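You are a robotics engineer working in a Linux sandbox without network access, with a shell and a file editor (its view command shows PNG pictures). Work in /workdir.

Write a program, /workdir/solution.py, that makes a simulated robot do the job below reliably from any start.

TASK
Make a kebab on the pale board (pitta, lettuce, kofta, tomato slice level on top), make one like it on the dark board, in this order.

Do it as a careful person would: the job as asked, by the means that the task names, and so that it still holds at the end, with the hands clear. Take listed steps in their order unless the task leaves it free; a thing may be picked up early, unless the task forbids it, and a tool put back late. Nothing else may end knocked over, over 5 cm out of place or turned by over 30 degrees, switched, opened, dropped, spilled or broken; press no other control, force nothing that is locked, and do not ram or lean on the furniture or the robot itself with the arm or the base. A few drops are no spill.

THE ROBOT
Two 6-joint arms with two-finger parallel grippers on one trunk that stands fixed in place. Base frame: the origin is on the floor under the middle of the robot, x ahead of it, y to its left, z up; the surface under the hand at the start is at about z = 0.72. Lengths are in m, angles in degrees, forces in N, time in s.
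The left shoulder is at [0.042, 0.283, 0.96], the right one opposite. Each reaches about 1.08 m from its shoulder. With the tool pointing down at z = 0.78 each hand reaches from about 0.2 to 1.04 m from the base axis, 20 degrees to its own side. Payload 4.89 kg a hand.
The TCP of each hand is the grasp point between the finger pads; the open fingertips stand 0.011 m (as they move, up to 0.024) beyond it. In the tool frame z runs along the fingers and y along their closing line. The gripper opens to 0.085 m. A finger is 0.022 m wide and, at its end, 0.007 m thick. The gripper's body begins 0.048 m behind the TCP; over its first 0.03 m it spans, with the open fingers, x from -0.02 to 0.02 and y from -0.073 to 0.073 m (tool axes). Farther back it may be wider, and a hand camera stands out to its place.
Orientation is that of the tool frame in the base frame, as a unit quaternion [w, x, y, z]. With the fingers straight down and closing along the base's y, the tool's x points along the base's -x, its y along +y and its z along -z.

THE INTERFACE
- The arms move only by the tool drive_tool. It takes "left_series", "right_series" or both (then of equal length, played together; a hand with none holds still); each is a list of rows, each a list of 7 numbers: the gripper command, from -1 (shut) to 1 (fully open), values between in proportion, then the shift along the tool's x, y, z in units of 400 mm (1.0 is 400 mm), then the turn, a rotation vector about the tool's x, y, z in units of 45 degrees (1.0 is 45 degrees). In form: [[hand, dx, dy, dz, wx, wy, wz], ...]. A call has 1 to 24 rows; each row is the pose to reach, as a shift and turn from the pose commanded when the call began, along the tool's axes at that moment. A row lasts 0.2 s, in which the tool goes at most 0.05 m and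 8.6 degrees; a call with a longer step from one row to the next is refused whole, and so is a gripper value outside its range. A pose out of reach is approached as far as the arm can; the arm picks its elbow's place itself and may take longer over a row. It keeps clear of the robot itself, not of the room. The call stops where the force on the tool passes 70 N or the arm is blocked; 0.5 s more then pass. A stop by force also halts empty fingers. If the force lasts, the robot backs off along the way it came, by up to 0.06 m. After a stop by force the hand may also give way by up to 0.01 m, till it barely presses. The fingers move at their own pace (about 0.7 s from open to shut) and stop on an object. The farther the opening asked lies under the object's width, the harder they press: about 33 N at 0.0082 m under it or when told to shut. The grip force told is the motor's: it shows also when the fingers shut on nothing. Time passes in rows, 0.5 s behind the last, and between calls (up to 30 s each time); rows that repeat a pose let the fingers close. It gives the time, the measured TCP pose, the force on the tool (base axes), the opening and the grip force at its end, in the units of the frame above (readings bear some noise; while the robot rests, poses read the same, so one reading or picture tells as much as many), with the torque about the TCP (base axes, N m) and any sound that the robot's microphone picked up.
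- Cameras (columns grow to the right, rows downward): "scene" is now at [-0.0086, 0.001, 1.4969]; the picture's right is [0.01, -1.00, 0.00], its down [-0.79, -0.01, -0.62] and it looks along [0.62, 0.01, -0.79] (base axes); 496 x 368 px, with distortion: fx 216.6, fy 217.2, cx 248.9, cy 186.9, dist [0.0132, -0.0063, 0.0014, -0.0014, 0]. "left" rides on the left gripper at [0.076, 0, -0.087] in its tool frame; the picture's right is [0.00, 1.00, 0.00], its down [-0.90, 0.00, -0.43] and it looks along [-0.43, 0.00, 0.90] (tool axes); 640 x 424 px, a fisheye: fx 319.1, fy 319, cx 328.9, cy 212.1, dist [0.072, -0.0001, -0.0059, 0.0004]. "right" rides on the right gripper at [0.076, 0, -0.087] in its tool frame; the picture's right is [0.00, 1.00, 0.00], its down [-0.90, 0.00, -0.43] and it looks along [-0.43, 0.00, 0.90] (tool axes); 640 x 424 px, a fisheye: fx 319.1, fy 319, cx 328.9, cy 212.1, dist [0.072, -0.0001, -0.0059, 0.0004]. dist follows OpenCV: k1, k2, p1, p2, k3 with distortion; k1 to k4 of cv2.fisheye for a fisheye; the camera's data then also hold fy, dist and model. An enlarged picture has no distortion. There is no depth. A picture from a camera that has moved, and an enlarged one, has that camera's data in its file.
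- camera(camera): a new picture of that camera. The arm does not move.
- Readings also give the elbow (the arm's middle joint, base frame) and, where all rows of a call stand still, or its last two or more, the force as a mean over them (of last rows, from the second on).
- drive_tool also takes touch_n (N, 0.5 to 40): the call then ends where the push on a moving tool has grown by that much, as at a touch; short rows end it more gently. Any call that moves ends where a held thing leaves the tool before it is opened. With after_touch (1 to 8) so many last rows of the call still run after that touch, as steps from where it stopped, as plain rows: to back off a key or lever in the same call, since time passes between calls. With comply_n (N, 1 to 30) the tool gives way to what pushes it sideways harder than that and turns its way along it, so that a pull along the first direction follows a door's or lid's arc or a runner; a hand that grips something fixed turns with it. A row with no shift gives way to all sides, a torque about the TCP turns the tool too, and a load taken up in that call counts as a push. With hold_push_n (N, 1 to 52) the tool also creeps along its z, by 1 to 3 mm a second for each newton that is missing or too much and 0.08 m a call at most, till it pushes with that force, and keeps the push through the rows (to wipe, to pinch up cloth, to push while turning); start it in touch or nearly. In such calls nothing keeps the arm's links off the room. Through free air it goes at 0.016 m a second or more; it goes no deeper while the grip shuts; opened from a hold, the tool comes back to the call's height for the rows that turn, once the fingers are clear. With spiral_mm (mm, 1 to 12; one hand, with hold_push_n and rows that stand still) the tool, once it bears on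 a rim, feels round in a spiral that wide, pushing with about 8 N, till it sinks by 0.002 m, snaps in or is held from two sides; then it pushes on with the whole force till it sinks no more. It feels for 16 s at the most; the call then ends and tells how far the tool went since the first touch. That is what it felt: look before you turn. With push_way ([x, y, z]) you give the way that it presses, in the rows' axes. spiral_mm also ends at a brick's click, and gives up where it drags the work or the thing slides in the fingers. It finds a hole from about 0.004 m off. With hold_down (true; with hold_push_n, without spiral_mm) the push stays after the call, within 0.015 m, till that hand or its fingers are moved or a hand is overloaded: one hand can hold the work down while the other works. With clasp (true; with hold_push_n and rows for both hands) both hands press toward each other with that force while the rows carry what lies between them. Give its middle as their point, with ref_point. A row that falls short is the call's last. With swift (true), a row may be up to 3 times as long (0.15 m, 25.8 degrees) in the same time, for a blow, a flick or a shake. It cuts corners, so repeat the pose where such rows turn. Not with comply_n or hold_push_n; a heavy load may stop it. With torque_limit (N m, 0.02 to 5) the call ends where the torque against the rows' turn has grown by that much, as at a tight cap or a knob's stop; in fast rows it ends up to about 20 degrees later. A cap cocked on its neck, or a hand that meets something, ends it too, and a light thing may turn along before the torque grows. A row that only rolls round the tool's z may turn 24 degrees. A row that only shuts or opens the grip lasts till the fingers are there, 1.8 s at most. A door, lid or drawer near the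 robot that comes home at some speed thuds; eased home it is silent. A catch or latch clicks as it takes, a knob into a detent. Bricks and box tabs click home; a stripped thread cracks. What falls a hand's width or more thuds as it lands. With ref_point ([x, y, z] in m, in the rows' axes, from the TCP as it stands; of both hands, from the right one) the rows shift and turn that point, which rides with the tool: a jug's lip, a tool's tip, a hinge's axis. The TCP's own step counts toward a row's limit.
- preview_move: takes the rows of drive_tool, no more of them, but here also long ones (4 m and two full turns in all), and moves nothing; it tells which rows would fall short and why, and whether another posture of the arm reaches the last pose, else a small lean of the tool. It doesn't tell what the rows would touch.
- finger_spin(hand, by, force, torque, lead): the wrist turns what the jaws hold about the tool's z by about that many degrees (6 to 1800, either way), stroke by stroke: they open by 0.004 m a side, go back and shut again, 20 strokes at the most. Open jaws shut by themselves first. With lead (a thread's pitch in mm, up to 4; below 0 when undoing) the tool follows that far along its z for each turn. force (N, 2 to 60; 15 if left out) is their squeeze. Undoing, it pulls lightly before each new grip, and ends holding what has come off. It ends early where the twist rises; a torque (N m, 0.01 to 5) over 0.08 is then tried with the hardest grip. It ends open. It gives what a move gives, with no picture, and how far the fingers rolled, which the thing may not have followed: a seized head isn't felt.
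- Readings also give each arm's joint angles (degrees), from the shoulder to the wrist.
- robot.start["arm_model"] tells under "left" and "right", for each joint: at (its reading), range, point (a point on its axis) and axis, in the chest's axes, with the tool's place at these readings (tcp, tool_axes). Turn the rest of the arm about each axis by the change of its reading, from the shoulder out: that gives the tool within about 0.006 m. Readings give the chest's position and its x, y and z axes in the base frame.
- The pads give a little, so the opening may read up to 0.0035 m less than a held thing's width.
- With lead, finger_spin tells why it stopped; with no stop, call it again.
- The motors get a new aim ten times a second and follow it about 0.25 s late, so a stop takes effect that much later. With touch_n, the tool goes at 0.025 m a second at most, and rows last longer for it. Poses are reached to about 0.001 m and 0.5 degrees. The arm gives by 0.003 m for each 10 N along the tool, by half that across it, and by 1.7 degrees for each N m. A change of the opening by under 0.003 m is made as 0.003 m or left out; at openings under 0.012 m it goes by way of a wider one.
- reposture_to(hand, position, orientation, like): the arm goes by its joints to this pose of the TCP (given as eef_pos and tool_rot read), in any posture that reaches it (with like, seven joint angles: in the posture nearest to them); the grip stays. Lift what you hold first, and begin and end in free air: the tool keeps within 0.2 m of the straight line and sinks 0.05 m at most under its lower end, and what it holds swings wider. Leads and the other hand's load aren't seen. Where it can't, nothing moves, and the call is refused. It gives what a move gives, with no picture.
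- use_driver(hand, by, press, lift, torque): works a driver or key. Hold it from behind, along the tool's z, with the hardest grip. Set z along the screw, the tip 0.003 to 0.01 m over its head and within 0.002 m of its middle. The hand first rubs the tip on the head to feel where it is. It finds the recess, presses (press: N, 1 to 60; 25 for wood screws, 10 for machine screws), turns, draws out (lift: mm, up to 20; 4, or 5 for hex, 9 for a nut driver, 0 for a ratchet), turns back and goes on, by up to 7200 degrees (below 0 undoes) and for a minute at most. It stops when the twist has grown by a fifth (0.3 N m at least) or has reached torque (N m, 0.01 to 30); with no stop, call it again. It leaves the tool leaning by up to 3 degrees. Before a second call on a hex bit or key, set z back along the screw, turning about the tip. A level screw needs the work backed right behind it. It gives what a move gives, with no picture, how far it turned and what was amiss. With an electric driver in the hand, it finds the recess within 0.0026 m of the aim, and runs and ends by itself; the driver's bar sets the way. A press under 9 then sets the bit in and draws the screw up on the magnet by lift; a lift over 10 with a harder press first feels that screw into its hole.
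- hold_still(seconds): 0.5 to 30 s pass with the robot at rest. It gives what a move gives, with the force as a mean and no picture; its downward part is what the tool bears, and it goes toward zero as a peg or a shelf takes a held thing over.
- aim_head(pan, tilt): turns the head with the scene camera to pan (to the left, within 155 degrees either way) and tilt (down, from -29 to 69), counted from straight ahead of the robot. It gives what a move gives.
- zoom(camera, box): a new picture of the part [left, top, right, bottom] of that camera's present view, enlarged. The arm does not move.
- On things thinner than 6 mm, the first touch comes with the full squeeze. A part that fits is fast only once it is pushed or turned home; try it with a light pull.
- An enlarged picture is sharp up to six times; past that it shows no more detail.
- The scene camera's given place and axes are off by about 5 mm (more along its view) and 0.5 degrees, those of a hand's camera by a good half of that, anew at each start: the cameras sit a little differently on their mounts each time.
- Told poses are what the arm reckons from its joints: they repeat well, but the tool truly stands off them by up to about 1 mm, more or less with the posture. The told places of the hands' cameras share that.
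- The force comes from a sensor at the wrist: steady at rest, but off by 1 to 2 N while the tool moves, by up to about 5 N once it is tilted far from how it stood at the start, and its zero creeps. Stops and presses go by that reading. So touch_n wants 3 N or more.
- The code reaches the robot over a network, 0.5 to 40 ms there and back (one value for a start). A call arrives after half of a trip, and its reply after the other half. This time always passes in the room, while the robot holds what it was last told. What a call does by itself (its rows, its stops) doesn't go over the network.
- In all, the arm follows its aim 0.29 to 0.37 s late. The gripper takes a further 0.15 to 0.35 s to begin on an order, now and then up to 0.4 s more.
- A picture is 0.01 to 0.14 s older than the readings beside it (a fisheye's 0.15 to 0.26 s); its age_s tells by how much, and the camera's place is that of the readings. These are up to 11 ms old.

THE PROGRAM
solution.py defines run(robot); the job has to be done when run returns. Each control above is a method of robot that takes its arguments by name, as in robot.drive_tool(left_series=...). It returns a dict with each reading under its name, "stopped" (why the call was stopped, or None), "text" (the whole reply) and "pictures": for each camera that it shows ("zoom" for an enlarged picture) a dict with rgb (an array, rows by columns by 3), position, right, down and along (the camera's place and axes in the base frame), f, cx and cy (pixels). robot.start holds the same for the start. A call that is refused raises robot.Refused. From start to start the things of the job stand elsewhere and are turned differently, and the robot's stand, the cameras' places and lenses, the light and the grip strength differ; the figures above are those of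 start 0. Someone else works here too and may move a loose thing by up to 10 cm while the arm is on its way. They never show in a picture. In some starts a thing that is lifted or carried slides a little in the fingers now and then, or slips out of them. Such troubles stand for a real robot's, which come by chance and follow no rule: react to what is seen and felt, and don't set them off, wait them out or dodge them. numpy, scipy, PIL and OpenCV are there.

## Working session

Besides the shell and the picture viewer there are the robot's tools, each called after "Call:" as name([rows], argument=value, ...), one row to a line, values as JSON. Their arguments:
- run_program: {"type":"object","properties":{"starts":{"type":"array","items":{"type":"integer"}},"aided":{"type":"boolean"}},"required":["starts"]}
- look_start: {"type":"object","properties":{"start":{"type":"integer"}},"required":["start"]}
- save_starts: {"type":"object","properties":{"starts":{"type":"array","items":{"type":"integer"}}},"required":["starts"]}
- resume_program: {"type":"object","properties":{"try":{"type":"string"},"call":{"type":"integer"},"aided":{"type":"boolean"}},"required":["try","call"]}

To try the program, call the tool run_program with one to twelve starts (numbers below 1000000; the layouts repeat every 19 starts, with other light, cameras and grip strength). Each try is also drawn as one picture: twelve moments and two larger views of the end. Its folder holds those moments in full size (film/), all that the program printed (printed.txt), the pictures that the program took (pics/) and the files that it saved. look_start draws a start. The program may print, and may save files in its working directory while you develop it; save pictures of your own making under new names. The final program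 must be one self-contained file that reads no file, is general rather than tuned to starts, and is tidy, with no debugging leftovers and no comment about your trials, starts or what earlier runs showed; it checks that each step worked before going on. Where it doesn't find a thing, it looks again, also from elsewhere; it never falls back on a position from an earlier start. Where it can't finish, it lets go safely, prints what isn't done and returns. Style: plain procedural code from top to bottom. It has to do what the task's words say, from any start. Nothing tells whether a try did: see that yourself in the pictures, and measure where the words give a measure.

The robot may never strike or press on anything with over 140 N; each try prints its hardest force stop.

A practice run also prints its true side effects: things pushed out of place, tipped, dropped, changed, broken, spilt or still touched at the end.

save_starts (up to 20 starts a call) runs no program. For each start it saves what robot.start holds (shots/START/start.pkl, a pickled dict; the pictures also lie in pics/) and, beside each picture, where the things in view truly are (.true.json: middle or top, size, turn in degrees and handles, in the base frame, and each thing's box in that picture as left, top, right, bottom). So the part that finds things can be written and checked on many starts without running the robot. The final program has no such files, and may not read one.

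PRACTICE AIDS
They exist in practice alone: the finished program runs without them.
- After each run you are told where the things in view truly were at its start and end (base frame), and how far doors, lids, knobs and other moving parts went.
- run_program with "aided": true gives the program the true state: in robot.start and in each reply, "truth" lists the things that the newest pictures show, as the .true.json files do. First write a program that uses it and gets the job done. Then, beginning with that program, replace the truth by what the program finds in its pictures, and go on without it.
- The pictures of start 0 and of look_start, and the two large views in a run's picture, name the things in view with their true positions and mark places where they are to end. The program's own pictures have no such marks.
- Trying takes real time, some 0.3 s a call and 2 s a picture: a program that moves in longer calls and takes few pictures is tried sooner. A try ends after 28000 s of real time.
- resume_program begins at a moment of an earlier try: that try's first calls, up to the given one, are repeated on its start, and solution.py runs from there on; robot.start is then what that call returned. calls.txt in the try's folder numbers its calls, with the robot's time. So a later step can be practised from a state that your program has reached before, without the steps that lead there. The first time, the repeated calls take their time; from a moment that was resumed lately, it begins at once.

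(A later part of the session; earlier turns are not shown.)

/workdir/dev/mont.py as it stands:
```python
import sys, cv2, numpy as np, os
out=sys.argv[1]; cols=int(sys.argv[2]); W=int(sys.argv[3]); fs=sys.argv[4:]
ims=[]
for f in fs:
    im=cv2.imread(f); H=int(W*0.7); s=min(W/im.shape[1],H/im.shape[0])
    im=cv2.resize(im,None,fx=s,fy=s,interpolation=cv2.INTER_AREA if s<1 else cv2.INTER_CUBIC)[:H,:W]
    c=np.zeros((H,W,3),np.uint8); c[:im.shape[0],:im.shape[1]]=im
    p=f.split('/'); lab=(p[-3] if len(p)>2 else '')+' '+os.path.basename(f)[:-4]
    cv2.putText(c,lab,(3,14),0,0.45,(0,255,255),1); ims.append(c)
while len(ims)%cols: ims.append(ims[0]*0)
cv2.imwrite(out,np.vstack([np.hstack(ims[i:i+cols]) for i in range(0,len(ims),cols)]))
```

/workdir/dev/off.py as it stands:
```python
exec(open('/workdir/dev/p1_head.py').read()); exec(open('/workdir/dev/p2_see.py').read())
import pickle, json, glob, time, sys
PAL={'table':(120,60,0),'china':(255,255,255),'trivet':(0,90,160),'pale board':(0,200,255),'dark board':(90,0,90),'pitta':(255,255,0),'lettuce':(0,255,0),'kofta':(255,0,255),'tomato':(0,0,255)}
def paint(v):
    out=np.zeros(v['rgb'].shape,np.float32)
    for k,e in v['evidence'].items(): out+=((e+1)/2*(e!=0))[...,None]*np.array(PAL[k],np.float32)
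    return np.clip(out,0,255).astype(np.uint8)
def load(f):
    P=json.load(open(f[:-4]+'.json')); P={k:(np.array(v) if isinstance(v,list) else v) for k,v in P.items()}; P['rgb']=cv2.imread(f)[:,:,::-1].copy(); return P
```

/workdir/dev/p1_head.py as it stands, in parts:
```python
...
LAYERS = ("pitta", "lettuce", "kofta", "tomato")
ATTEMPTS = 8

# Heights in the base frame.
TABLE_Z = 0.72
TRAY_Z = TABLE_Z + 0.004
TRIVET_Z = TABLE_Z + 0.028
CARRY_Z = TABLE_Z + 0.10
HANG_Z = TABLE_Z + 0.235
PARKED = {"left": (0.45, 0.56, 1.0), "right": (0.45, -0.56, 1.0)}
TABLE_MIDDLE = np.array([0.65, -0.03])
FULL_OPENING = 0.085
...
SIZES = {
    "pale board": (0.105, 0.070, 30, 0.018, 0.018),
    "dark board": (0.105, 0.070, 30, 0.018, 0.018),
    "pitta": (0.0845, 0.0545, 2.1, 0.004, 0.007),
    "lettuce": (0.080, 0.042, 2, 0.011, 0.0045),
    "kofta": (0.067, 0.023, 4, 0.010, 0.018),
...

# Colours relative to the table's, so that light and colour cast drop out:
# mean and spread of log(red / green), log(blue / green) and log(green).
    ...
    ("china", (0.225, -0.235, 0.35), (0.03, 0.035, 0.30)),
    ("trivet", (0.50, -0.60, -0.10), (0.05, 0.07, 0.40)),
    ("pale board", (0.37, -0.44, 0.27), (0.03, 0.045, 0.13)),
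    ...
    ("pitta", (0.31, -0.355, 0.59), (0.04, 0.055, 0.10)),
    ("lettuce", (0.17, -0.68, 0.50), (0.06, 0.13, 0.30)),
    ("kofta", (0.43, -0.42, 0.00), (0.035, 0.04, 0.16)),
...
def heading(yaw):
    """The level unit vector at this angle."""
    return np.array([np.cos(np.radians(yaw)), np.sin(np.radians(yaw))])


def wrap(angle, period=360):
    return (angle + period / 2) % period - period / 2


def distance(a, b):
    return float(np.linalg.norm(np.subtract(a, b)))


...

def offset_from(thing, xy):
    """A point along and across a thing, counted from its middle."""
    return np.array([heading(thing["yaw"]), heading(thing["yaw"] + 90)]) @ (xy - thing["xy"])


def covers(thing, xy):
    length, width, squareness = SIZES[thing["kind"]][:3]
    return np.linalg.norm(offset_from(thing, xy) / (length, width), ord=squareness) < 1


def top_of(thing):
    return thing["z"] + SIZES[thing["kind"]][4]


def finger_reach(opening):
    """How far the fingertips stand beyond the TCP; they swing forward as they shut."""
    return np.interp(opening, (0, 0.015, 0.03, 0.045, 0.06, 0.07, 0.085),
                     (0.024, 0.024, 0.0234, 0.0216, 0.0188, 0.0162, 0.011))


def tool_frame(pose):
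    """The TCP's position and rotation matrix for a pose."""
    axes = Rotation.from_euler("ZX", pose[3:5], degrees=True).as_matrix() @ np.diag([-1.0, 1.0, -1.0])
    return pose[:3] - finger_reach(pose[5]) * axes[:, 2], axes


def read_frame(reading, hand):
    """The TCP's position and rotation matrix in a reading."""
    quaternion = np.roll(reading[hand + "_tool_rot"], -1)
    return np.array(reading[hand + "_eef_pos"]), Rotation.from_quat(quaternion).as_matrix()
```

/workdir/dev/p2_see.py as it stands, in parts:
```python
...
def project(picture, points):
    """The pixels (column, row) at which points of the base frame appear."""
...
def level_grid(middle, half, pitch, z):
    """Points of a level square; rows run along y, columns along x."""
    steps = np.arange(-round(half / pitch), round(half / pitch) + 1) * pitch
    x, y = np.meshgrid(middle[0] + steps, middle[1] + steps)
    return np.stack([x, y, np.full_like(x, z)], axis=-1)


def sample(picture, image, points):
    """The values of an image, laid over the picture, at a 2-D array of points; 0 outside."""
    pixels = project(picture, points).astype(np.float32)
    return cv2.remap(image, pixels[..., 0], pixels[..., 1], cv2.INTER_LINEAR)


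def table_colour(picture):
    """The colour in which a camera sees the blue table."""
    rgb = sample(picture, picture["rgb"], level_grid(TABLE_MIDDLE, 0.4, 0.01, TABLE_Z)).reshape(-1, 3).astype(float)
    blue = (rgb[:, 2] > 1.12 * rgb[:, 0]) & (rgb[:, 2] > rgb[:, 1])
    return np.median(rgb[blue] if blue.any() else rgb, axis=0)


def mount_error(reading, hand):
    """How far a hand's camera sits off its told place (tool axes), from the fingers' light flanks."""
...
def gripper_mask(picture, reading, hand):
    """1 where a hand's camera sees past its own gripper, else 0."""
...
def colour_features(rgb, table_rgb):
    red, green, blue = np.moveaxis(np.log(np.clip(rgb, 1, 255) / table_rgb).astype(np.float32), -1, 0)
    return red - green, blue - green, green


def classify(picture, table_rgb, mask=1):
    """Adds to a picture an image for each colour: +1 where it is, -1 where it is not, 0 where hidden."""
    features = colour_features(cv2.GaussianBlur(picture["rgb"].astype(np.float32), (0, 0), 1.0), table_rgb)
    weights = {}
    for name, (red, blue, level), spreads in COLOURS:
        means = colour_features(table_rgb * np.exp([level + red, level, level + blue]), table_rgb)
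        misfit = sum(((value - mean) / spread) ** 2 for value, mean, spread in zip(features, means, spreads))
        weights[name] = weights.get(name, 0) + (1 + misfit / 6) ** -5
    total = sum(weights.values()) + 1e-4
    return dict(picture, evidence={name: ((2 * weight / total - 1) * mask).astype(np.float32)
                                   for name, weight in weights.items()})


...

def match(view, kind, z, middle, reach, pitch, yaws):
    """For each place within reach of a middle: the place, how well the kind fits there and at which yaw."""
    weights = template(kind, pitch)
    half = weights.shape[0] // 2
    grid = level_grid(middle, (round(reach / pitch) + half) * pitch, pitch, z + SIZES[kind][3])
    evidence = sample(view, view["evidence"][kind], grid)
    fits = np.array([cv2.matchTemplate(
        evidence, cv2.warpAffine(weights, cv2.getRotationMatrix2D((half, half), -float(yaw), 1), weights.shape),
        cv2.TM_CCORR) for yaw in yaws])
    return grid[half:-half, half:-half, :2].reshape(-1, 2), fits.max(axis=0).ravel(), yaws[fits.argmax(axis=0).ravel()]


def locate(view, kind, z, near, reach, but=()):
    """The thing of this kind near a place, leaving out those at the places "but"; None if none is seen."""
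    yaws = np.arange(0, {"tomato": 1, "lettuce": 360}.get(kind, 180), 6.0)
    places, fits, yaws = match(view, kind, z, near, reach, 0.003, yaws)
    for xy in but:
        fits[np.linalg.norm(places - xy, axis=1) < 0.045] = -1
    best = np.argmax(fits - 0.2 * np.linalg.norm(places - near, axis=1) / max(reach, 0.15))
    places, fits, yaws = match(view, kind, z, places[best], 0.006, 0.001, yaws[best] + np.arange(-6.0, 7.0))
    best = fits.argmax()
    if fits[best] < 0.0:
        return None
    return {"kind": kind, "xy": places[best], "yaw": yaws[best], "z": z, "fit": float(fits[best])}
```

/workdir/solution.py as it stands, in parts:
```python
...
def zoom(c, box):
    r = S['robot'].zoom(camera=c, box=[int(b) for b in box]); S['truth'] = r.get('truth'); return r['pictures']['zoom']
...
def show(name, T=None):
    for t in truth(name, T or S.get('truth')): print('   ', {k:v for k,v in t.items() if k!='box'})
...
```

View /tmp/a.png

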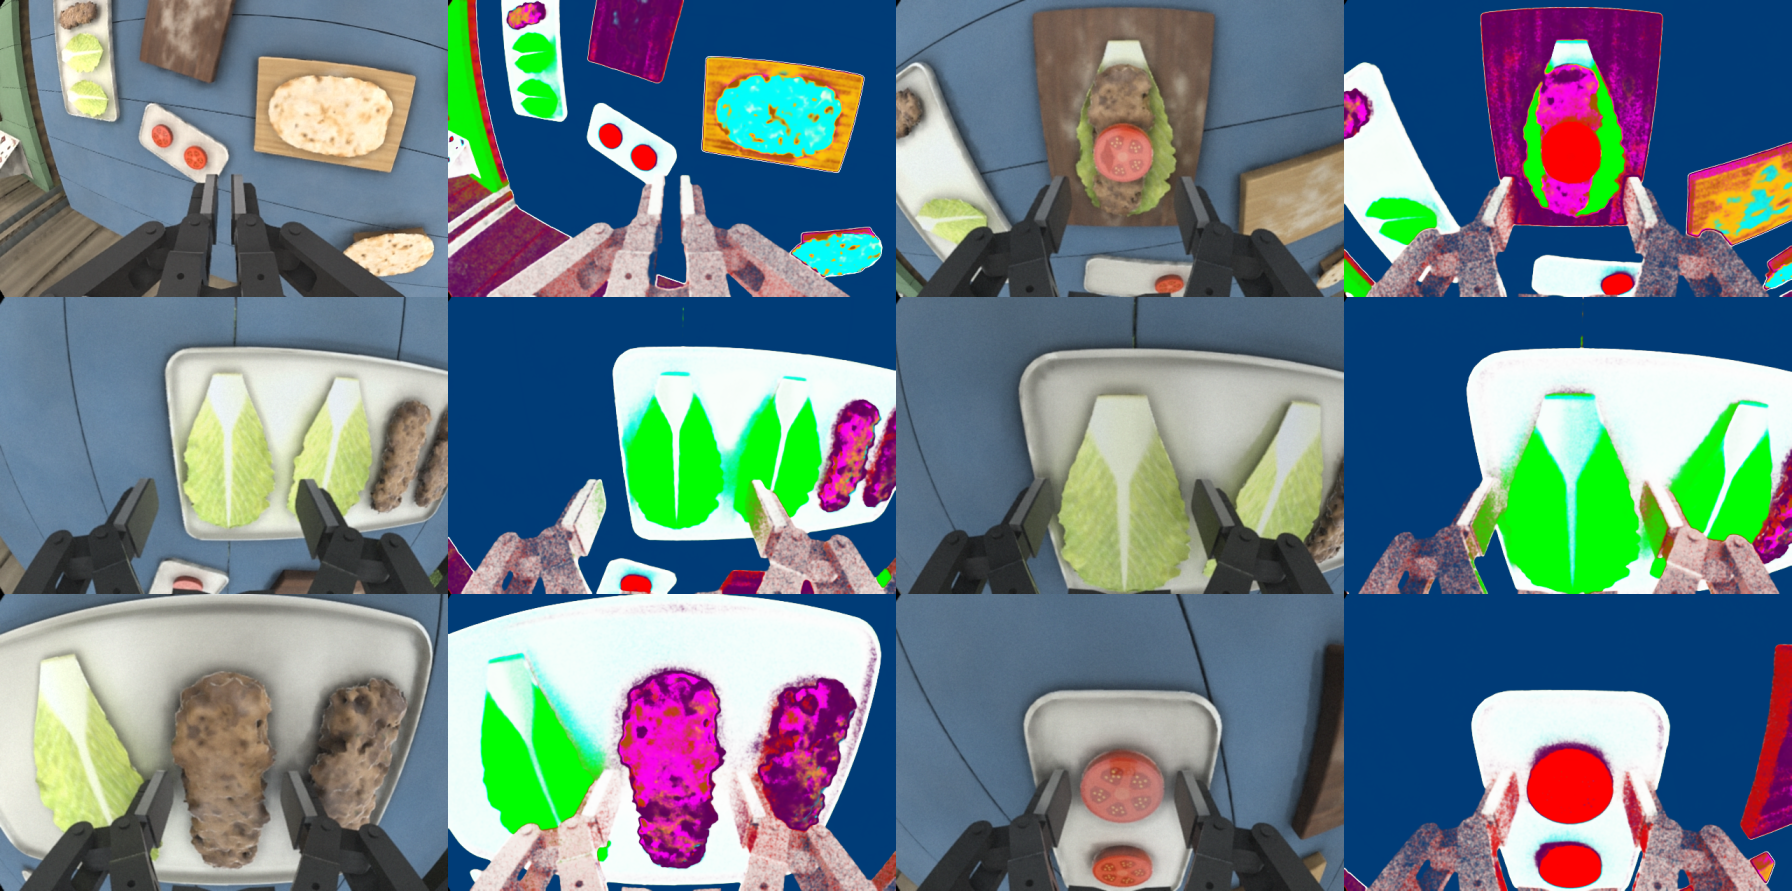

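```bash
cd /workdir/dev && cat > /tmp/t4.py <<'E'
exec(open('/workdir/dev/off.py').read())
s=pickle.load(open(f'/workdir/shots/0/start.pkl','rb'))
np.set_printoptions(linewidth=220,suppress=True)
for f,row,c0,c1 in (('010',240,215,275),('010',240,365,425),('006',230,375,435),('029',230,140,240)):
    P=load('/workdir/runs/007_start0/pics/'+f+'_right.png')
    F=colour_features(cv2.GaussianBlur(P['rgb'].astype(np.float32),(0,0),1),table_colour(s['pictures']['right']))
    print(f); 
    for a in F: print(a[row,c0:c1:3].round(2))
E
python /tmp/t4.py
```

```text
010
[0.24 0.24 0.23 0.23 0.23 0.23 0.23 0.23 0.23 0.23 0.24 0.22 0.21 0.2  0.19 0.2  0.18 0.19 0.18 0.17]
[-0.28 -0.28 -0.29 -0.3  -0.31 -0.3  -0.31 -0.32 -0.32 -0.32 -0.33 -0.37 -0.54 -0.65 -0.64 -0.63 -0.62 -0.64 -0.64 -0.66]
[0.26 0.29 0.31 0.36 0.4  0.43 0.4  0.38 0.35 0.29 0.22 0.14 0.34 0.56 0.58 0.6  0.62 0.61 0.62 0.58]
010
[0.17 0.18 0.19 0.19 0.18 0.17 0.17 0.18 0.18 0.2  0.22 0.24 0.24 0.23 0.24 0.24 0.24 0.24 0.24 0.25]
[-0.71 -0.67 -0.59 -0.61 -0.69 -0.73 -0.72 -0.7  -0.68 -0.63 -0.43 -0.3  -0.3  -0.3  -0.29 -0.29 -0.28 -0.27 -0.27 -0.26]
[0.41 0.43 0.46 0.42 0.34 0.35 0.38 0.38 0.39 0.41 0.25 0.18 0.24 0.3  0.34 0.36 0.39 0.42 0.44 0.46]
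006
[0.16 0.16 0.15 0.16 0.19 0.22 0.23 0.23 0.23 0.22 0.22 0.22 0.22 0.22 0.21 0.19 0.17 0.18 0.2  0.22]
[-0.75 -0.76 -0.84 -0.83 -0.59 -0.33 -0.32 -0.32 -0.33 -0.34 -0.34 -0.35 -0.36 -0.37 -0.43 -0.61 -0.74 -0.71 -0.66 -0.63]
[0.62 0.61 0.61 0.64 0.65 0.63 0.66 0.69 0.72 0.73 0.72 0.71 0.66 0.58 0.5  0.52 0.67 0.72 0.76 0.77]
029
[0.19 0.18 0.17 0.16 0.17 0.17 0.18 0.18 0.18 0.19 0.18 0.19 0.19 0.18 0.21 0.24 0.23 0.23 0.23 0.23 0.23 0.23 0.23 0.23 0.23 0.23 0.23 0.23 0.24 0.24 0.25 0.24 0.24 0.24]
[-0.8  -0.77 -0.7  -0.75 -0.83 -0.79 -0.72 -0.8  -0.83 -0.75 -0.76 -0.82 -0.82 -0.81 -0.62 -0.39 -0.37 -0.37 -0.36 -0.36 -0.37 -0.36 -0.35 -0.35 -0.35 -0.34 -0.34 -0.33 -0.33 -0.3  -0.3  -0.29 -0.29 -0.3 ]
[0.61 0.61 0.65 0.66 0.63 0.64 0.64 0.6  0.62 0.65 0.66 0.66 0.67 0.65 0.46 0.13 0.19 0.3  0.37 0.43 0.44 0.44 0.45 0.43 0.42 0.41 0.4  0.38 0.35 0.31 0.23 0.18 0.11 0.06]
```

```bash
cd /workdir/dev && python - <<'E'
s=open('p1_head.py').read()
s=s.replace('''    ("trivet", (0.50''','''    ("china", (0.23, -0.34, 0.22), (0.022, 0.055, 0.20)),
    ("trivet", (0.50''')
s=s.replace('("lettuce", (0.17, -0.68, 0.50), (0.06, 0.13, 0.30))','("lettuce", (0.17, -0.72, 0.50), (0.05, 0.10, 0.30))')
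s=s.replace('''def offset_from(thing, xy):
    """A point along and across a thing, counted from its middle."""
    return np.array([heading(thing["yaw"]), heading(thing["yaw"] + 90)]) @ (xy - thing["xy"])


def covers(thing, xy):
    length, width, squareness = SIZES[thing["kind"]][:3]
    return np.linalg.norm(offset_from(thing, xy) / (length, width), ord=squareness) < 1
''','''def offset_from(thing, xy):
    """Points along and across a thing, counted from its middle."""
    return (xy - thing["xy"]) @ np.array([heading(thing["yaw"]), heading(thing["yaw"] + 90)]).T


def covers(thing, xy, margin=0.0):
    length, width, squareness = SIZES[thing["kind"]][:3]
    return np.linalg.norm(offset_from(thing, xy) / (length + margin, width + margin), ord=squareness, axis=-1) < 1
''')
s=s.replace('''# Colours relative''','''# For each filling: where it is gripped along its length, the opening on the way down, the opening
# at which the squeeze begins, the force at which it ends, and the fingertips' height over the floor.
GRIPS = {
    "lettuce": (-0.038, 0.070, 0.063, 3.5, 0.0015),
    "kofta": (0.0, 0.058, 0.036, 3.2, 0.004),
    "tomato": (0.0, 0.058, 0.0425, 2.5, 0.0015),
}
# How far each layer may lie from the middle of the one below, along it and across it.
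TOLERANCE = {"pitta": (0.02, 0.016), "lettuce": (0.02, 0.012), "kofta": (0.02, 0.012), "tomato": (0.02, 0.007)}

# Colours relative''')
s=s.replace('''def tool_frame(pose):''','''def upright(xy, z, yaw, opening):
    return np.array([xy[0], xy[1], z, yaw, 0.0, opening])


def leaning(xy, z, azimuth, lean, opening):
    """The pose that points along an azimuth with the inner edge of its lower fingertip at a place."""
    forward, up = opening / 2 * heading(abs(lean))
    return np.array([*(xy + forward * heading(azimuth)), z + up, wrap(azimuth - 90 * np.sign(lean)), lean, opening])


def tool_frame(pose):''')
open('p1_head.py','w').write(s)
s=open('p2_see.py').read()
s=s.replace('''    total = sum(weights.values()) + 1e-4
''','''    total = sum(weights.values()) + 1e-4
    weights["kofta"] += 0.5 * weights["dark board"] + 0.3 * weights["pale board"]  # its shade and its shine
''')
s=s.replace('def match(view, kind, z, middle, reach, pitch, yaws):','def match(view, kind, z, middle, reach, pitch, yaws, but):')
s=s.replace('''    evidence = sample(view, view["evidence"][kind], grid)
''','''    evidence = sample(view, view["evidence"][kind], grid)
    for other in but:
        evidence[covers(other, grid[..., :2], 0.006)] = -1
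''')
i=s.index('def locate(')
s=s[:i]+'''def locate(view, kind, z, near, reach, but=()):
    """The thing of this kind near a place, other than the things "but"; None if none is seen."""
    yaws = np.arange(0, {"tomato": 1, "lettuce": 360}.get(kind, 180), 6.0)
    places, fits, yaws = match(view, kind, z, near, reach, 0.003, yaws, but)
    best = np.argmax(fits - 0.25 * np.linalg.norm(places - near, axis=1) / max(reach, 0.12))
    places, fits, yaws = match(view, kind, z, places[best], 0.006, 0.001, yaws[best] + np.arange(-6.0, 7.0), but)
    best = fits.argmax()
    if fits[best] < LEAST_FIT:
        return None
    return {"kind": kind, "xy": places[best], "yaw": yaws[best], "z": z, "fit": float(fits[best])}


def table_beside(view, rim, azimuth, z):
    """Whether there is bare table where a finger comes in along an azimuth toward a point of a rim."""
    out, across = np.meshgrid(np.linspace(0.005, 0.03, 11), np.linspace(-0.017, 0.017, 15))
    xy = rim - out[..., None] * heading(azimuth) + across[..., None] * heading(azimuth + 90)
    return np.mean(sample(view, view["evidence"]["table"], np.dstack([xy, np.full_like(out, z)])) > 0) > 0.97


def measure_rim(views, middle, azimuth):
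    """The distance from a pitta's middle back along an azimuth to its rim, and the rim's height.

    The rim's height is the one at which two views agree on that distance.
    """
    heights = np.arange(TABLE_Z - 0.01, TABLE_Z + 0.05, 0.001)
    out, z = np.meshgrid(np.arange(0.03, 0.125, 0.0005), heights)
    radii = []
    for view in views:
        table = 0
        for across in np.linspace(-0.008, 0.008, 5):
            xy = middle - out[..., None] * heading(azimuth) + across * heading(azimuth + 90)
            table = table + sample(view, view["evidence"]["table"], np.dstack([xy, z]))
        radii.append(out[0, np.cumsum(table, axis=1).argmin(axis=1)])
    best = np.abs(radii[0] - radii[1]).argmin()
    return radii[0][best], heights[best]


'''
open('p2_see.py','w').write(s)
s=open('p1_head.py').read()
s=s.replace("ATTEMPTS = 8\n","ATTEMPTS = 8\nLEAST_FIT = 0.33\n")
open('p1_head.py','w').write(s)
E
cat > p3_move.py <<'E'
# ---------------------------------------------------------------- moving

def adopt_reading(cell, hand):
    """Takes the measured pose of a hand as the one that it is told to hold."""
    position, axes = cell["frame"][hand] = read_frame(cell["reading"], hand)
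    opening = cell["pose"][hand][5]
    yaw = np.degrees(np.arctan2(-axes[1, 0], -axes[0, 0]))
    lean = np.degrees(np.arctan2(axes[:2, 2] @ heading(yaw + 90), -axes[2, 2]))
    cell["pose"][hand] = np.array([*(position + finger_reach(opening) * axes[:, 2]), yaw, lean, opening])


def rows_to(cell, hand, poses):
    position, axes = cell["frame"][hand]
    rows = []
    for pose in poses:
        new_position, new_axes = tool_frame(pose)
        rows.append([2 * pose[5] / FULL_OPENING - 1, *(axes.T @ (new_position - position) / 0.4),
                     *(Rotation.from_matrix(axes.T @ new_axes).as_rotvec(degrees=True) / 45)])
    return {hand + "_series": np.array(rows).tolist()}


def drive(cell, hand, waypoints, step=0.045, **options):
    """Moves a hand through poses in straight lines. False if it was stopped on the way."""
    poses = [cell["pose"][hand]]
    for goal in waypoints:
        length = distance(goal[:3], poses[-1][:3])
        count = max(length / step, (length + 0.013) / 0.046, distance(goal[3:5], poses[-1][3:5]) / 7.5)
        line = np.linspace(poses[-1], goal, int(np.ceil(count)) + 1)[1:]
        line[:, 5] = goal[5]
        poses.extend(line)
    for first in range(1, len(poses), 22):
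        part = poses[first:first + 22]
        reading = cell["reading"] = cell["robot"].drive_tool(**rows_to(cell, hand, part), **options)
        cell["pose"][hand], cell["frame"][hand] = part[-1], tool_frame(part[-1])
        (position, axes), (told_position, told_axes) = read_frame(reading, hand), cell["frame"][hand]
        if reading["stopped"] or distance(position, told_position) > 0.003 or distance(axes, told_axes) > 0.04:
            adopt_reading(cell, hand)
        if reading["stopped"]:
            return False
    return True


def raised(pose, by):
    return pose + (0, 0, by, 0, 0, 0)


def travel(cell, hand, goal, clear_z=CARRY_Z):
    """Moves a hand to a pose, keeping at least at clear_z between the two places."""
    pose = cell["pose"][hand]
    waypoints = []
    if distance(pose[:2], goal[:2]) > 0.02 or distance(pose[3:5], goal[3:5]) > 20:
        waypoints = [raised(end, clear_z - end[2]) for end in (pose, goal) if end[2] < clear_z - 0.005]
    return drive(cell, hand, waypoints + [goal])


def set_opening(cell, hand, opening, **options):
    """Moves the fingers alone. Gives the grip force."""
    row = [2 * float(opening) / FULL_OPENING - 1, 0, 0, 0, 0, 0, 0]
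    reading = cell["reading"] = cell["robot"].drive_tool(**{hand + "_series": [row]}, **options)
    position, axes = cell["frame"][hand]
    cell["pose"][hand] = np.array([*(position + finger_reach(opening) * axes[:, 2]), *cell["pose"][hand][3:5], opening])
    if reading["stopped"] or options:
        adopt_reading(cell, hand)
    return reading[hand + "_grip_force"]


def in_reach(cell, hand, poses):
    """Whether a hand could go through these poses in turn."""
    path = [cell["pose"][hand]]
    for goal in poses:
        path.extend(np.linspace(path[-1], goal, int(abs(goal[3] - path[-1][3]) / 120) + 2)[1:])
    try:
        return "would fall short" not in cell["robot"].preview_move(**rows_to(cell, hand, path[1:]))["text"]
    except cell["robot"].Refused:
        return False


def park(cell, hand):
    """Takes an empty hand up and to its own side, out of the way and out of the view."""
    goal = np.array([*PARKED[hand], 0, 0, FULL_OPENING])
    if distance(cell["pose"][hand][:3], goal[:3]) > 0.05:
        travel(cell, hand, goal)


def other_hand(hand):
    return "left" if hand == "right" else "right"


def yaw_for(cell, hand, thing):
    """The yaw, near the present one and inside the wrist's range, that suits a thing.

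    The fingers close across a filling, and along a pitta or a board.
    """
    present = cell["pose"][hand][3]
    if thing["kind"] == "tomato":
        return float(np.clip(present, -100, 100))
    yaw = wrap(thing["yaw"] + (0 if thing["kind"] in GRIPS else 90), 180)
    return min((each for each in (yaw - 180, yaw, yaw + 180) if abs(each) <= 105), key=lambda each: abs(each - present))


def choose_hand(cell, thing, target):
    """The hand that reaches both a thing and where it is to go, with the other one parked."""
    first = "left" if thing["kind"] == "pitta" else "right"
    for hand in (first, other_hand(first), first):
        park(cell, other_hand(hand))
        ends = [upright(each["xy"], each["z"] + 0.03, yaw_for(cell, hand, each), FULL_OPENING) for each in (thing, target)]
        if in_reach(cell, hand, ends):
            break
    return hand


# ---------------------------------------------------------------- finding things

def look(cell, hand):
    """A classified picture from a hand's camera."""
    reading = cell["robot"].camera(camera=hand)
    picture = dict(reading["pictures"][hand])
    picture["position"] = picture["position"] + read_frame(reading, hand)[1] @ cell["mount"][hand]
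    return classify(picture, cell["table"][hand], gripper_mask(picture, reading, hand))


def overview(cell):
    """A classified, enlarged picture of the table from the head, with both hands parked."""
    for hand in PARKED:
        park(cell, hand)
    whole = cell["robot"].camera(camera="scene")["pictures"]["scene"]
    pixels = project(whole, level_grid(TABLE_MIDDLE, 1, 1, TABLE_Z) * (0.36, 0.6, 1) + (0.416, -0.012, 0)).reshape(-1, 2)
    size = np.array(whole["rgb"].shape[1::-1])
    box = np.clip([pixels.min(axis=0), pixels.max(axis=0)], 0, size).astype(int).ravel().tolist()
    return classify(cell["robot"].zoom(camera="scene", box=box)["pictures"]["zoom"], table_colour(whole))


def floor_heights(kind):
    """The heights at which a kind may rest when it is not on a board."""
    return {"pitta": (TRIVET_Z, TABLE_Z), **dict.fromkeys(BOARDS, (TABLE_Z,))}.get(kind, (TRAY_Z,))


def stack_height(cell, kind, xy):
    """The top of the board, or of the layers on it, that a thing here would rest on; None if there is none."""
    tops = [top_of(layer) for stack in cell["stacks"].values() for layer in stack
            if kind in LAYERS and layer["kind"] != kind and covers(layer, xy)]
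    return max(tops, default=None)


def spot(cell, view, kind, near, reach, but=()):
    """A loose thing of this kind in a view, at the height of whatever it lies on; None if none is seen."""
    but = [*but, *(layer for stack in cell["stacks"].values() for layer in stack[1:] if layer["kind"] == kind)]
    expected = stack_height(cell, kind, near)
    heights = floor_heights(kind) + (() if expected is None else (expected,))
    found = [thing for thing in (locate(view, kind, z, near, reach, but) for z in heights) if thing]
    if not found:
        return None
    thing = max(found, key=lambda each: each["fit"] - distance(each["xy"], near) * 0.25 / max(reach, 0.12))
    z = stack_height(cell, kind, thing["xy"])
    if z is None and thing["z"] not in floor_heights(kind):
        z = floor_heights(kind)[-1]
    return thing if z in (None, thing["z"]) else locate(view, kind, z, thing["xy"], 0.03, but)


def survey(cell):
    """Notes roughly where the boards and the ingredients are."""
    view = overview(cell)
    for kind in LAYERS + BOARDS:
        cell["stock"][kind] = []
        for _ in range(len(BOARDS) if kind in LAYERS else 1):
            thing = locate(view, kind, floor_heights(kind)[0], TABLE_MIDDLE, 0.6, cell["stock"][kind])
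            if thing:
                cell["stock"][kind].append(thing)
    for board in BOARDS:
        cell["stacks"][board] = cell["stock"].pop(board)


def search(cell, kind):
    """Looks for a kind all over the table: from the head, then from above with each hand."""
    thing = spot(cell, overview(cell), kind, TABLE_MIDDLE, 0.6)
    for hand, side in (("left", 1), ("right", -1)):
        for x, y in ((0.42, 0.3), (0.72, 0.3), (0.72, 0.0), (0.42, 0.0)):
            if thing is None:
                park(cell, other_hand(hand))
                travel(cell, hand, upright((x, side * y), TABLE_Z + 0.25, 0, FULL_OPENING))
                thing = spot(cell, look(cell, hand), kind, np.array([x, side * y]), 0.3)
    return thing


def inspect(cell, hand, thing):
    """Looks at a thing from above. Gives it as it really lies, or None if it is nowhere near."""
    kind = thing["kind"]
    opening = GRIPS[kind][1] if kind in GRIPS else FULL_OPENING
    near, far = 0.10 if kind in GRIPS else 0.14, 0.24
    height = near
    for _ in range(5):
        yaw = yaw_for(cell, hand, thing)
        travel(cell, hand, upright(thing["xy"] + 0.03 * heading(yaw), thing["z"] + height, yaw, opening))
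        seen = spot(cell, look(cell, hand), kind, thing["xy"], 0.12 if height == near else 0.2)
        if seen and height == near and distance(seen["xy"], thing["xy"]) < 0.035:
            return seen
        if not seen and height == far:
            break
        thing, height = (seen, near) if seen else (thing, far)
    return None


def follow_stack(cell, hand, stack):
    """Finds the top of a stack again from where the hand is, and notes it if the stack has been moved."""
    top = stack[-1]
    but = [layer for other in cell["stacks"].values() if other is not stack for layer in other if layer["kind"] == top["kind"]]
    seen = locate(look(cell, hand), top["kind"], top["z"], top["xy"], 0.12, but)
    if seen is None:
        return False
    turn = wrap(seen["yaw"] - top["yaw"], 180)
    if len(stack) == 1 or distance(seen["xy"], top["xy"]) > 0.008 or abs(turn) > 8:
        for index, layer in enumerate(stack):
            along, across = offset_from(top, layer["xy"])
            xy = seen["xy"] + along * heading(top["yaw"] + turn) + across * heading(top["yaw"] + turn + 90)
            stack[index] = dict(layer, xy=xy, yaw=layer["yaw"] + turn)
    return True


E
cat > p4_task.py <<'E'
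# ---------------------------------------------------------------- the pitta

def drape_path(board, grip, lean, end):
    """Poses that lay a hanging pitta along a board, far end first, with the tool toward one end of the board."""
    azimuth = board["yaw"] + end + grip["slant"]
    far = board["xy"] + (grip["radius"] - 0.004) * heading(azimuth)
    length = 2 * grip["radius"] - 0.016
    arc = [(0, HANG_Z - top_of(board))] + [length * heading(angle) + (0, 0.006) for angle in range(90, -1, -15)]
    return [leaning(far - back * heading(azimuth), top_of(board) + up, azimuth, lean, 0) for back, up in arc]


def plan_drape(cell, hand, board, grip, first=()):
    """The lean and the board's end from which the hand, after the poses "first", can lay the pitta; or None."""
    for lean in np.sign(grip["lean"]) * np.array([40, 28, 16]):
        for end in sorted((0, 180), key=lambda each: abs(drape_path(board, grip, lean, each)[0][3])):
            path = drape_path(board, grip, lean, end)
            if abs(path[0][3]) < 150 and in_reach(cell, hand, [*first, path[1], path[-1]]):
                return lean, end
    return None


def find_overhang(cell, hand, pitta, board):
    """A grip on a part of the pitta's rim that stands free over the table, near one of its ends; or None."""
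    above = look(cell, hand)
    for axis in sorted((pitta["yaw"], pitta["yaw"] + 180), key=lambda each: heading(each)[1]):
        yaw = yaw_for(cell, hand, pitta)
        beside = pitta["xy"] - 0.115 * heading(axis) + 0.03 * heading(yaw)
        travel(cell, hand, upright(beside, CARRY_Z, yaw, FULL_OPENING))
        view = look(cell, hand)
        seen = locate(view, "pitta", pitta["z"], pitta["xy"], 0.03)
        if seen is None or distance(seen["xy"], pitta["xy"]) > 0.02:
            return None
        for slant in (0, -8, 8, -16, 16, -24, 24, -32, 32):
            azimuth = axis + slant
            radius = 1 / np.linalg.norm(heading(slant) / SIZES["pitta"][:2])
            if not table_beside(view, pitta["xy"] - radius * heading(azimuth), azimuth, pitta["z"]):
                continue
            radius, z = measure_rim((above, view), pitta["xy"], azimuth)
            if z < TABLE_Z + 0.016:
                continue
            lean = 40 * np.sign(wrap(azimuth))
            grip = {"rim": pitta["xy"] - radius * heading(azimuth), "z": z, "azimuth": azimuth,
                    "slant": slant, "radius": radius, "lean": lean}
            if plan_drape(cell, hand, board, grip, [leaning(grip["rim"], z - 0.016, azimuth, lean, 0.034)]):
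                return grip
    return None


def scoop_pitta(cell, hand, grip):
    """Slides one finger under the free rim and closes lightly on it."""
    azimuth, lean = grip["azimuth"], grip["lean"]
    inside, low = grip["rim"] + 0.011 * heading(azimuth), max(grip["z"] - 0.016, TABLE_Z + 0.007)
    outside = leaning(inside - 0.022 * heading(azimuth), low, azimuth, lean, 0.034)
    travel(cell, hand, raised(outside, 0.03))
    if not drive(cell, hand, [outside, leaning(inside, low, azimuth, lean, 0.034)], step=0.005, touch_n=4):
        drive(cell, hand, [raised(outside, 0.005), raised(outside, 0.05)], step=0.02)
        return False
    drive(cell, hand, [leaning(inside, low + 0.012, azimuth, lean, 0.014)])
    drive(cell, hand, [leaning(inside, low + 0.012, azimuth, lean, 0.014)])
    return set_opening(cell, hand, 0.009) > 2.5 or set_opening(cell, hand, 0.006) > 2.5


def lift_pitta(cell, hand, grip):
    """Peels the gripped pitta up until it hangs."""
    start = cell["pose"][hand]
    forward = np.array([*heading(grip["azimuth"]), 0, 0, 0, 0])
    arc = [raised(start + 0.135 * (1 - cos) * forward, 0.15 * sin) for cos, sin in heading(np.arange(15, 76, 15)).T]
    hanging = upright(start[:2] + 0.09 * forward[:2], HANG_Z, start[3], start[5])
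    return drive(cell, hand, arc + [hanging], step=0.03)


def lay_pitta(cell, hand, grip, stack):
    """Carries the hanging pitta to its board, lays it there and lets go."""
    opening = cell["pose"][hand][5]
    plan = plan_drape(cell, hand, stack[0], grip)
    yaw = drape_path(stack[0], grip, *plan)[0][3]
    if not drive(cell, hand, [upright(stack[0]["xy"], HANG_Z, yaw, opening)], step=0.035):
        return False
    follow_stack(cell, hand, stack)
    lean, end = plan_drape(cell, hand, stack[0], grip)
    path = [np.append(pose[:5], opening) for pose in drape_path(stack[0], grip, lean, end)]
    if not drive(cell, hand, path[:1], step=0.03) or not drive(cell, hand, path[1:], step=0.02):
        return False
    azimuth, low = stack[0]["yaw"] + end + grip["slant"], path[-1]
    drive(cell, hand, [leaning(low[:2], low[2], azimuth, lean, 0.022)])
    drive(cell, hand, [leaning(low[:2], low[2], azimuth, lean, 0.022)])
    back = leaning(low[:2] - 0.022 * heading(azimuth), low[2] + 0.006, azimuth, lean, 0.022)
    drive(cell, hand, [back], step=0.01)
    drive(cell, hand, [raised(back, 0.08)])
    return True


def move_pitta(cell, hand, pitta, stack):
    """Tries to bring a pitta onto a board. Gives where it should be now."""
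    grip = find_overhang(cell, hand, pitta, stack[0])
    if grip is None or not scoop_pitta(cell, hand, grip):
        return pitta
    if lift_pitta(cell, hand, grip) and lay_pitta(cell, hand, grip, stack):
        return dict(pitta, xy=stack[0]["xy"], yaw=stack[0]["yaw"], z=top_of(stack[0]))
    return dict(pitta, xy=cell["pose"][hand][:2])


# ---------------------------------------------------------------- the fillings

def grip_pose(thing, yaw, z, opening):
    return upright(thing["xy"] + GRIPS[thing["kind"]][0] * heading(thing["yaw"]), z, yaw, opening)


def pick_filling(cell, hand, thing):
    """Grips a filling lightly from above. Gives it as it lay in the grip, or None."""
    kind = thing["kind"]
    _, opening, first, force, height = GRIPS[kind]
    travel(cell, hand, grip_pose(thing, yaw_for(cell, hand, thing), thing["z"] + 0.04, opening))
    seen = spot(cell, look(cell, hand), kind, thing["xy"], 0.03)
    if seen is None or distance(seen["xy"], thing["xy"]) > 0.012:
        return None
    over = grip_pose(seen, yaw_for(cell, hand, seen), seen["z"] + 0.022, opening)
    travel(cell, hand, over)
    drive(cell, hand, [raised(over, -0.03)], step=0.003, touch_n=3)
    floor = cell["pose"][hand][2]
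    if floor > seen["z"] + 0.006:
        return None
    drive(cell, hand, [raised(over, floor - over[2] + height + finger_reach(first - 0.003) - finger_reach(opening))])
    if any(set_opening(cell, hand, first - 0.0032 * count) >= force for count in range(6)):
        return seen
    set_opening(cell, hand, opening)
    return None


def lay_filling(cell, hand, thing, stack):
    """Carries the gripped filling to a stack, sets it on the middle of the top layer and lets go."""
    kind, start = thing["kind"], cell["pose"][hand]
    _, wide, _, _, height = GRIPS[kind]
    yaw = yaw_for(cell, hand, dict(stack[-1], kind="kofta"))
    aside = heading(yaw + 90) * (0.08 if kind == "tomato" else 0.125)
    aside *= 1 if aside @ (start[:2] - stack[-1]["xy"]) > 0 else -1
    if not travel(cell, hand, upright(stack[-1]["xy"] + aside + 0.03 * heading(yaw), CARRY_Z, yaw, start[5])):
        return False
    follow_stack(cell, hand, stack)
    below = stack[-1]
    yaw = yaw_for(cell, hand, dict(below, kind="kofta"))
    laid = dict(thing, xy=below["xy"], yaw=thing["yaw"] + yaw - start[3])
    down = grip_pose(laid, yaw, top_of(below) + height + 0.001, start[5])
    if not travel(cell, hand, raised(down, 0.022)):
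        return False
    drive(cell, hand, [down], step=0.004, touch_n=3)
    set_opening(cell, hand, wide - 0.006 if kind == "kofta" else wide + 0.004)
    drive(cell, hand, [raised(cell["pose"][hand], 0.03)], step=0.015)
    return True


def move_filling(cell, hand, thing, stack):
    """Tries to bring a filling onto a stack. Gives where it should be now."""
    gripped = pick_filling(cell, hand, thing)
    if gripped is None:
        return thing
    if lay_filling(cell, hand, gripped, stack):
        return dict(thing, xy=stack[-1]["xy"], yaw=stack[-1]["yaw"], z=top_of(stack[-1]))
    return dict(thing, xy=cell["pose"][hand][:2])


# ---------------------------------------------------------------- the job

def lies_right(thing, below):
    """Whether a layer lies on the middle of the one below, and along it."""
    centred = np.all(np.abs(offset_from(below, thing["xy"])) <= TOLERANCE[thing["kind"]])
    return centred and (thing["kind"] == "tomato" or abs(wrap(thing["yaw"] - below["yaw"], 180)) < 20)


def add_layer(cell, kind, stack):
    """Puts one ingredient on a stack, until it is seen to lie right there."""
    stock = cell["stock"][kind]
    thing = stock.pop(0) if stock else None
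    for _ in range(ATTEMPTS):
        thing = thing or search(cell, kind)
        if thing is None:
            return False
        hand = choose_hand(cell, thing, stack[-1])
        thing = inspect(cell, hand, thing)
        if thing and lies_right(thing, stack[-1]):
            stack.append(thing)
            return True
        if thing:
            thing = (move_pitta if kind == "pitta" else move_filling)(cell, hand, thing, stack)
    return False


def make_kebabs(cell):
    """Gives what is not done, or None."""
    survey(cell)
    for board in BOARDS:
        stack = cell["stacks"][board]
        if not stack:
            return f"the {board} was not found"
        for kind in LAYERS:
            if not add_layer(cell, kind, stack):
                return f"the kebab on the {board} lacks its {kind} and all that comes after it"
    return None


def run(robot):
    start = robot.start
    cell = {"robot": robot, "reading": start, "pose": {}, "frame": {}, "mount": {}, "table": {}, "stock": {}, "stacks": {}}
    for hand in PARKED:
        cell["pose"][hand] = upright((0, 0), 0, 0, FULL_OPENING)
        adopt_reading(cell, hand)
        cell["mount"][hand] = mount_error(start, hand)
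        cell["table"][hand] = table_colour(start["pictures"][hand])
    undone = make_kebabs(cell)
    for hand in PARKED:
        park(cell, hand)
    print("Both kebabs are made." if undone is None else f"Not done: {undone}.")
E
cat > hooks.py <<'E'


# ================= development hooks =================
import time as _time, pickle as _pickle
_D = {"truth": [], "n": 0, "t": 0}
_K = {'warm pitta': 'pitta', 'cos lettuce leaf': 'lettuce', 'lamb kofta': 'kofta', 'tomato slice': 'tomato'}
np.set_printoptions(precision=4, suppress=True, linewidth=200)
def _note(r):
    T = r.get("truth")
    if isinstance(T, dict): T = T.get("things")
    if not T: return
    _D["now"] = T
    old = _D["truth"]
    for t in T:
        same = [o for o in old if o["name"] == t["name"]]
        o = min(same, key=lambda o: distance(o["centre"], t["centre"])) if same else None
        if o is None or distance(o["centre"], t["centre"]) > 0.004:
            print(f"      TRUTH t={r.get('t')} {t['name']} {t['centre']} yaw {t.get('yaw')} tilt {t.get('tilt')} top {t.get('top_z')}" + (f" corners {t['corners']}" if 'corners' in t and o else ""))
            old.append(t)
class _Robot:
    def __init__(s, robot): s._r = robot; s.start = robot.start; s.Refused = robot.Refused
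    def __getattr__(s, name):
        def call(**kw):
            r = getattr(s._r, name)(**kw); _D["n"] += 1; _D["t"] = r.get("t", _D["t"])
            if name == "drive_tool":
                h = "left" if "left_series" in kw else "right"
                print(f"  #{_D['n']} t={r['t']} {h[0]} rows {len(kw[h+'_series'])} p {r[h+'_eef_pos']} F {r[h+'_force']} w {r[h+'_width']} gf {r[h+'_grip_force']}", {k: v for k, v in kw.items() if 'series' not in k} or "", "STOP " + r["stopped"][:110] if r["stopped"] else "", "SOUND " + str(r.get("sound")) if r.get("sound") else "")
            elif name == "preview_move":
                if "would fall short" in r["text"]: print(f"  #{_D['n']} preview", r["text"][:160].replace("\n", " "))
            else:
                print(f"  #{_D['n']} t={r.get('t')} {name} {kw}")
            _note(r)
            return r
        return call
def _wrap(name, show=None):
    f = globals()[name]
    def g(*a, **k):
        r = f(*a, **k)
        print(f" {name}:", show(a, r) if show else r)
        return r
    globals()[name] = g
def _thing(a, r):
    if r is None: return "None"
    s = f"{r['kind']} {r['xy']} yaw {r['yaw']:.0f} z {r['z']:.4f} fit {r['fit']:.2f}"
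    T = [t for t in _D.get("now", []) if _K.get(t["name"], t["name"]) == r["kind"]]
    if T:
        t = min(T, key=lambda t: distance(t["centre"][:2], r["xy"]))
        s += f" | err {((r['xy'] - t['centre'][:2]) * 1000).round(1)} true z {t['centre'][2]} yaw {t.get('yaw')}"
    return s
for _n in ("spot", "inspect", "search", "pick_filling"): _wrap(_n, _thing)
for _n in ("measure_rim", "find_overhang", "plan_drape", "choose_hand", "lies_right", "add_layer", "mount_error", "scoop_pitta"): _wrap(_n)
_wrap("follow_stack", lambda a, r: f"{r} " + _thing(a, a[2][-1]))
_wrap("survey", lambda a, r: "\n   ".join([""] + [_thing(a, t) for v in [*a[0]["stock"].values(), *a[0]["stacks"].values()] for t in v]))
_run = run
def run(robot):
    _note(robot.start); t0 = _time.time()
    _run(_Robot(robot)); print("real", _time.time() - t0, "robot", _D["t"])
E
cat > build.sh <<'E'
#!/bin/bash
cd /workdir/dev
cat p1_head.py p2_see.py p3_move.py p4_task.py "$@" > /workdir/solution.py
python -m py_compile /workdir/solution.py && wc -l /workdir/solution.py
E
chmod +x build.sh; ./build.sh hooks.py
```

```text
785 /workdir/solution.py
```

Call:
run_program(starts=[0], aided=true)

```text
start 0: the program crashed; ended at 9 s after 7 calls; force stops 0; side effects: none; picture: runs/012_start0/film.png
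truly, at the start (base frame, m): warm pitta middle [0.524, 0.403, 0.751]; warm pitta middle [0.839, 0.341, 0.751]; cos lettuce leaf middle [0.555, -0.323, 0.732], turned -89.0 degrees; cos lettuce leaf middle [0.653, -0.321, 0.732], turned -89.0 degrees; lamb kofta middle [0.401, -0.33, 0.734]; lamb kofta middle [0.473, -0.331, 0.733]; tomato slice middle [0.738, -0.039, 0.729]; tomato slice middle [0.709, -0.109, 0.729]; pale board middle [0.622, 0.167, 0.729], turned -87.0 degrees; dark board middle [0.485, -0.055, 0.729], turned 168.0 degrees; white fillings tray middle [0.531, -0.325, 0.726], turned -89.0 degrees; slatted trivet middle [0.524, 0.403, 0.734], turned -83.0 degrees; slatted trivet middle [0.839, 0.341, 0.734], turned -71.0 degrees; white tomato dish middle [0.724, -0.074, 0.724], turned -112.0 degrees
truly, at the end (base frame, m): warm pitta middle [0.524, 0.403, 0.751]; warm pitta middle [0.839, 0.341, 0.751]; cos lettuce leaf middle [0.555, -0.323, 0.732], turned -89.0 degrees; cos lettuce leaf middle [0.653, -0.321, 0.732], turned -89.0 degrees; lamb kofta middle [0.401, -0.33, 0.734]; lamb kofta middle [0.473, -0.331, 0.733]; tomato slice middle [0.738, -0.039, 0.729]; tomato slice middle [0.709, -0.109, 0.729]; pale board middle [0.622, 0.167, 0.729], turned -87.0 degrees; dark board middle [0.485, -0.055, 0.729], turned 168.0 degrees; slatted trivet middle [0.524, 0.403, 0.734], turned -83.0 degrees; slatted trivet middle [0.839, 0.341, 0.734], turned -71.0 degrees; white fillings tray middle [0.531, -0.325, 0.726], turned -89.0 degrees
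0.2   
  #3 t=None camera {'camera': 'scene'}
  #4 t=None zoom {'camera': 'scene', 'box': [94, 129, 423, 256]}
 survey: 
   pitta [0.526 0.414] yaw 99 z 0.7480 fit 0.75 | err [ 2. 11.] true z 0.751 yaw None
   pitta [0.845 0.354] yaw 109 z 0.7480 fit 0.70 | err [ 6. 13.] true z 0.751 yaw None
   lettuce [ 0.66  -0.313] yaw 89 z 0.7240 fit 0.74 | err [7. 8.] true z 0.732 yaw -89.0
   lettuce [ 0.561 -0.316] yaw 90 z 0.7240 fit 0.73 | err [6. 7.] true z 0.732 yaw -89.0
   kofta [ 0.478 -0.321] yaw 94 z 0.7240 fit 0.53 | err [ 5. 10.] true z 0.733 yaw None
   kofta [ 0.406 -0.323] yaw 93 z 0.7240 fit 0.46 | err [5. 7.] true z 0.734 yaw None
   tomato [ 0.72  -0.102] yaw 0 z 0.7240 fit 0.54 | err [11.  7.] true z 0.729 yaw None
   tomato [ 0.738 -0.03 ] yaw 0 z 0.7240 fit 0.54 | err [0. 9.] true z 0.729 yaw None
   pale board [0.624 0.176] yaw 94 z 0.7200 fit 0.48 | err [2. 9.] true z 0.729 yaw -87.0
   dark board [ 0.485 -0.048] yaw 168 z 0.7200 fit 0.77 | err [0. 7.] true z 0.729 yaw 168.0
 choose_hand: left
  #6 t=8.8 l rows 5 p [0.555, 0.4181, 0.8984] F [-0.4, -0.3, 0.5] w 0.0851 gf 0.1   
  #7 t=None camera {'camera': 'left'}
Traceback (most recent call last):
  File "solution.py", line 785, in run
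    _run(_Robot(robot)); print("real", _time.time() - t0, "robot", _D["t"])
    ~~~~^^^^^^^^^^^^^^^
  File "solution.py", line 725, in run
    undone = make_kebabs(cell)
  File "solution.py", line 712, in make_kebabs
    if not add_layer(cell, kind, stack):
           ~~~~~~~~~^^^^^^^^^^^^^^^^^^^
  File "solution.py", line 766, in g
    r = f(*a, **k)
  File "solution.py", line 695, in add_layer
    thing = inspect(cell, hand, thing)
  File "solution.py", line 766, in g
    r = f(*a, **k)
  File "solution.py", line 492, in inspect
    seen = spot(cell, look(cell, hand), kind, thing["xy"], 0.12 if height == near else 0.2)
                      ~~~~^^^^^^^^^^^^
  File "solution.py", line 416, in look
    picture["position"] = picture["position"] + read_frame(reading, hand)[1] @ cell["mount"][hand]
                                                ~~~~~~~~~~^^^^^^^^^^^^^^^
  File "solution.py", line 134, in read_frame
    quaternion = np.roll(reading[hand + "_tool_rot"], -1)
                         ~~~~~~~^^^^^^^^^^^^^^^^^^^^
KeyError: 'left_tool_rot'
```

```bash
cd /workdir/dev && python - <<'E'
s=open('p3_move.py').read()
s=s.replace('''    reading = cell["robot"].camera(camera=hand)
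    picture = dict(reading["pictures"][hand])
''','''    reading = cell["reading"]
    picture = dict(cell["robot"].camera(camera=hand)["pictures"][hand])
''')
open('p3_move.py','w').write(s)
E
./build.sh hooks.py; cd ..; python dev/mont.py /tmp/a.png 3 640 runs/012_start0/pics/00[3-9]*.png
```

```text
785 /workdir/solution.py
```

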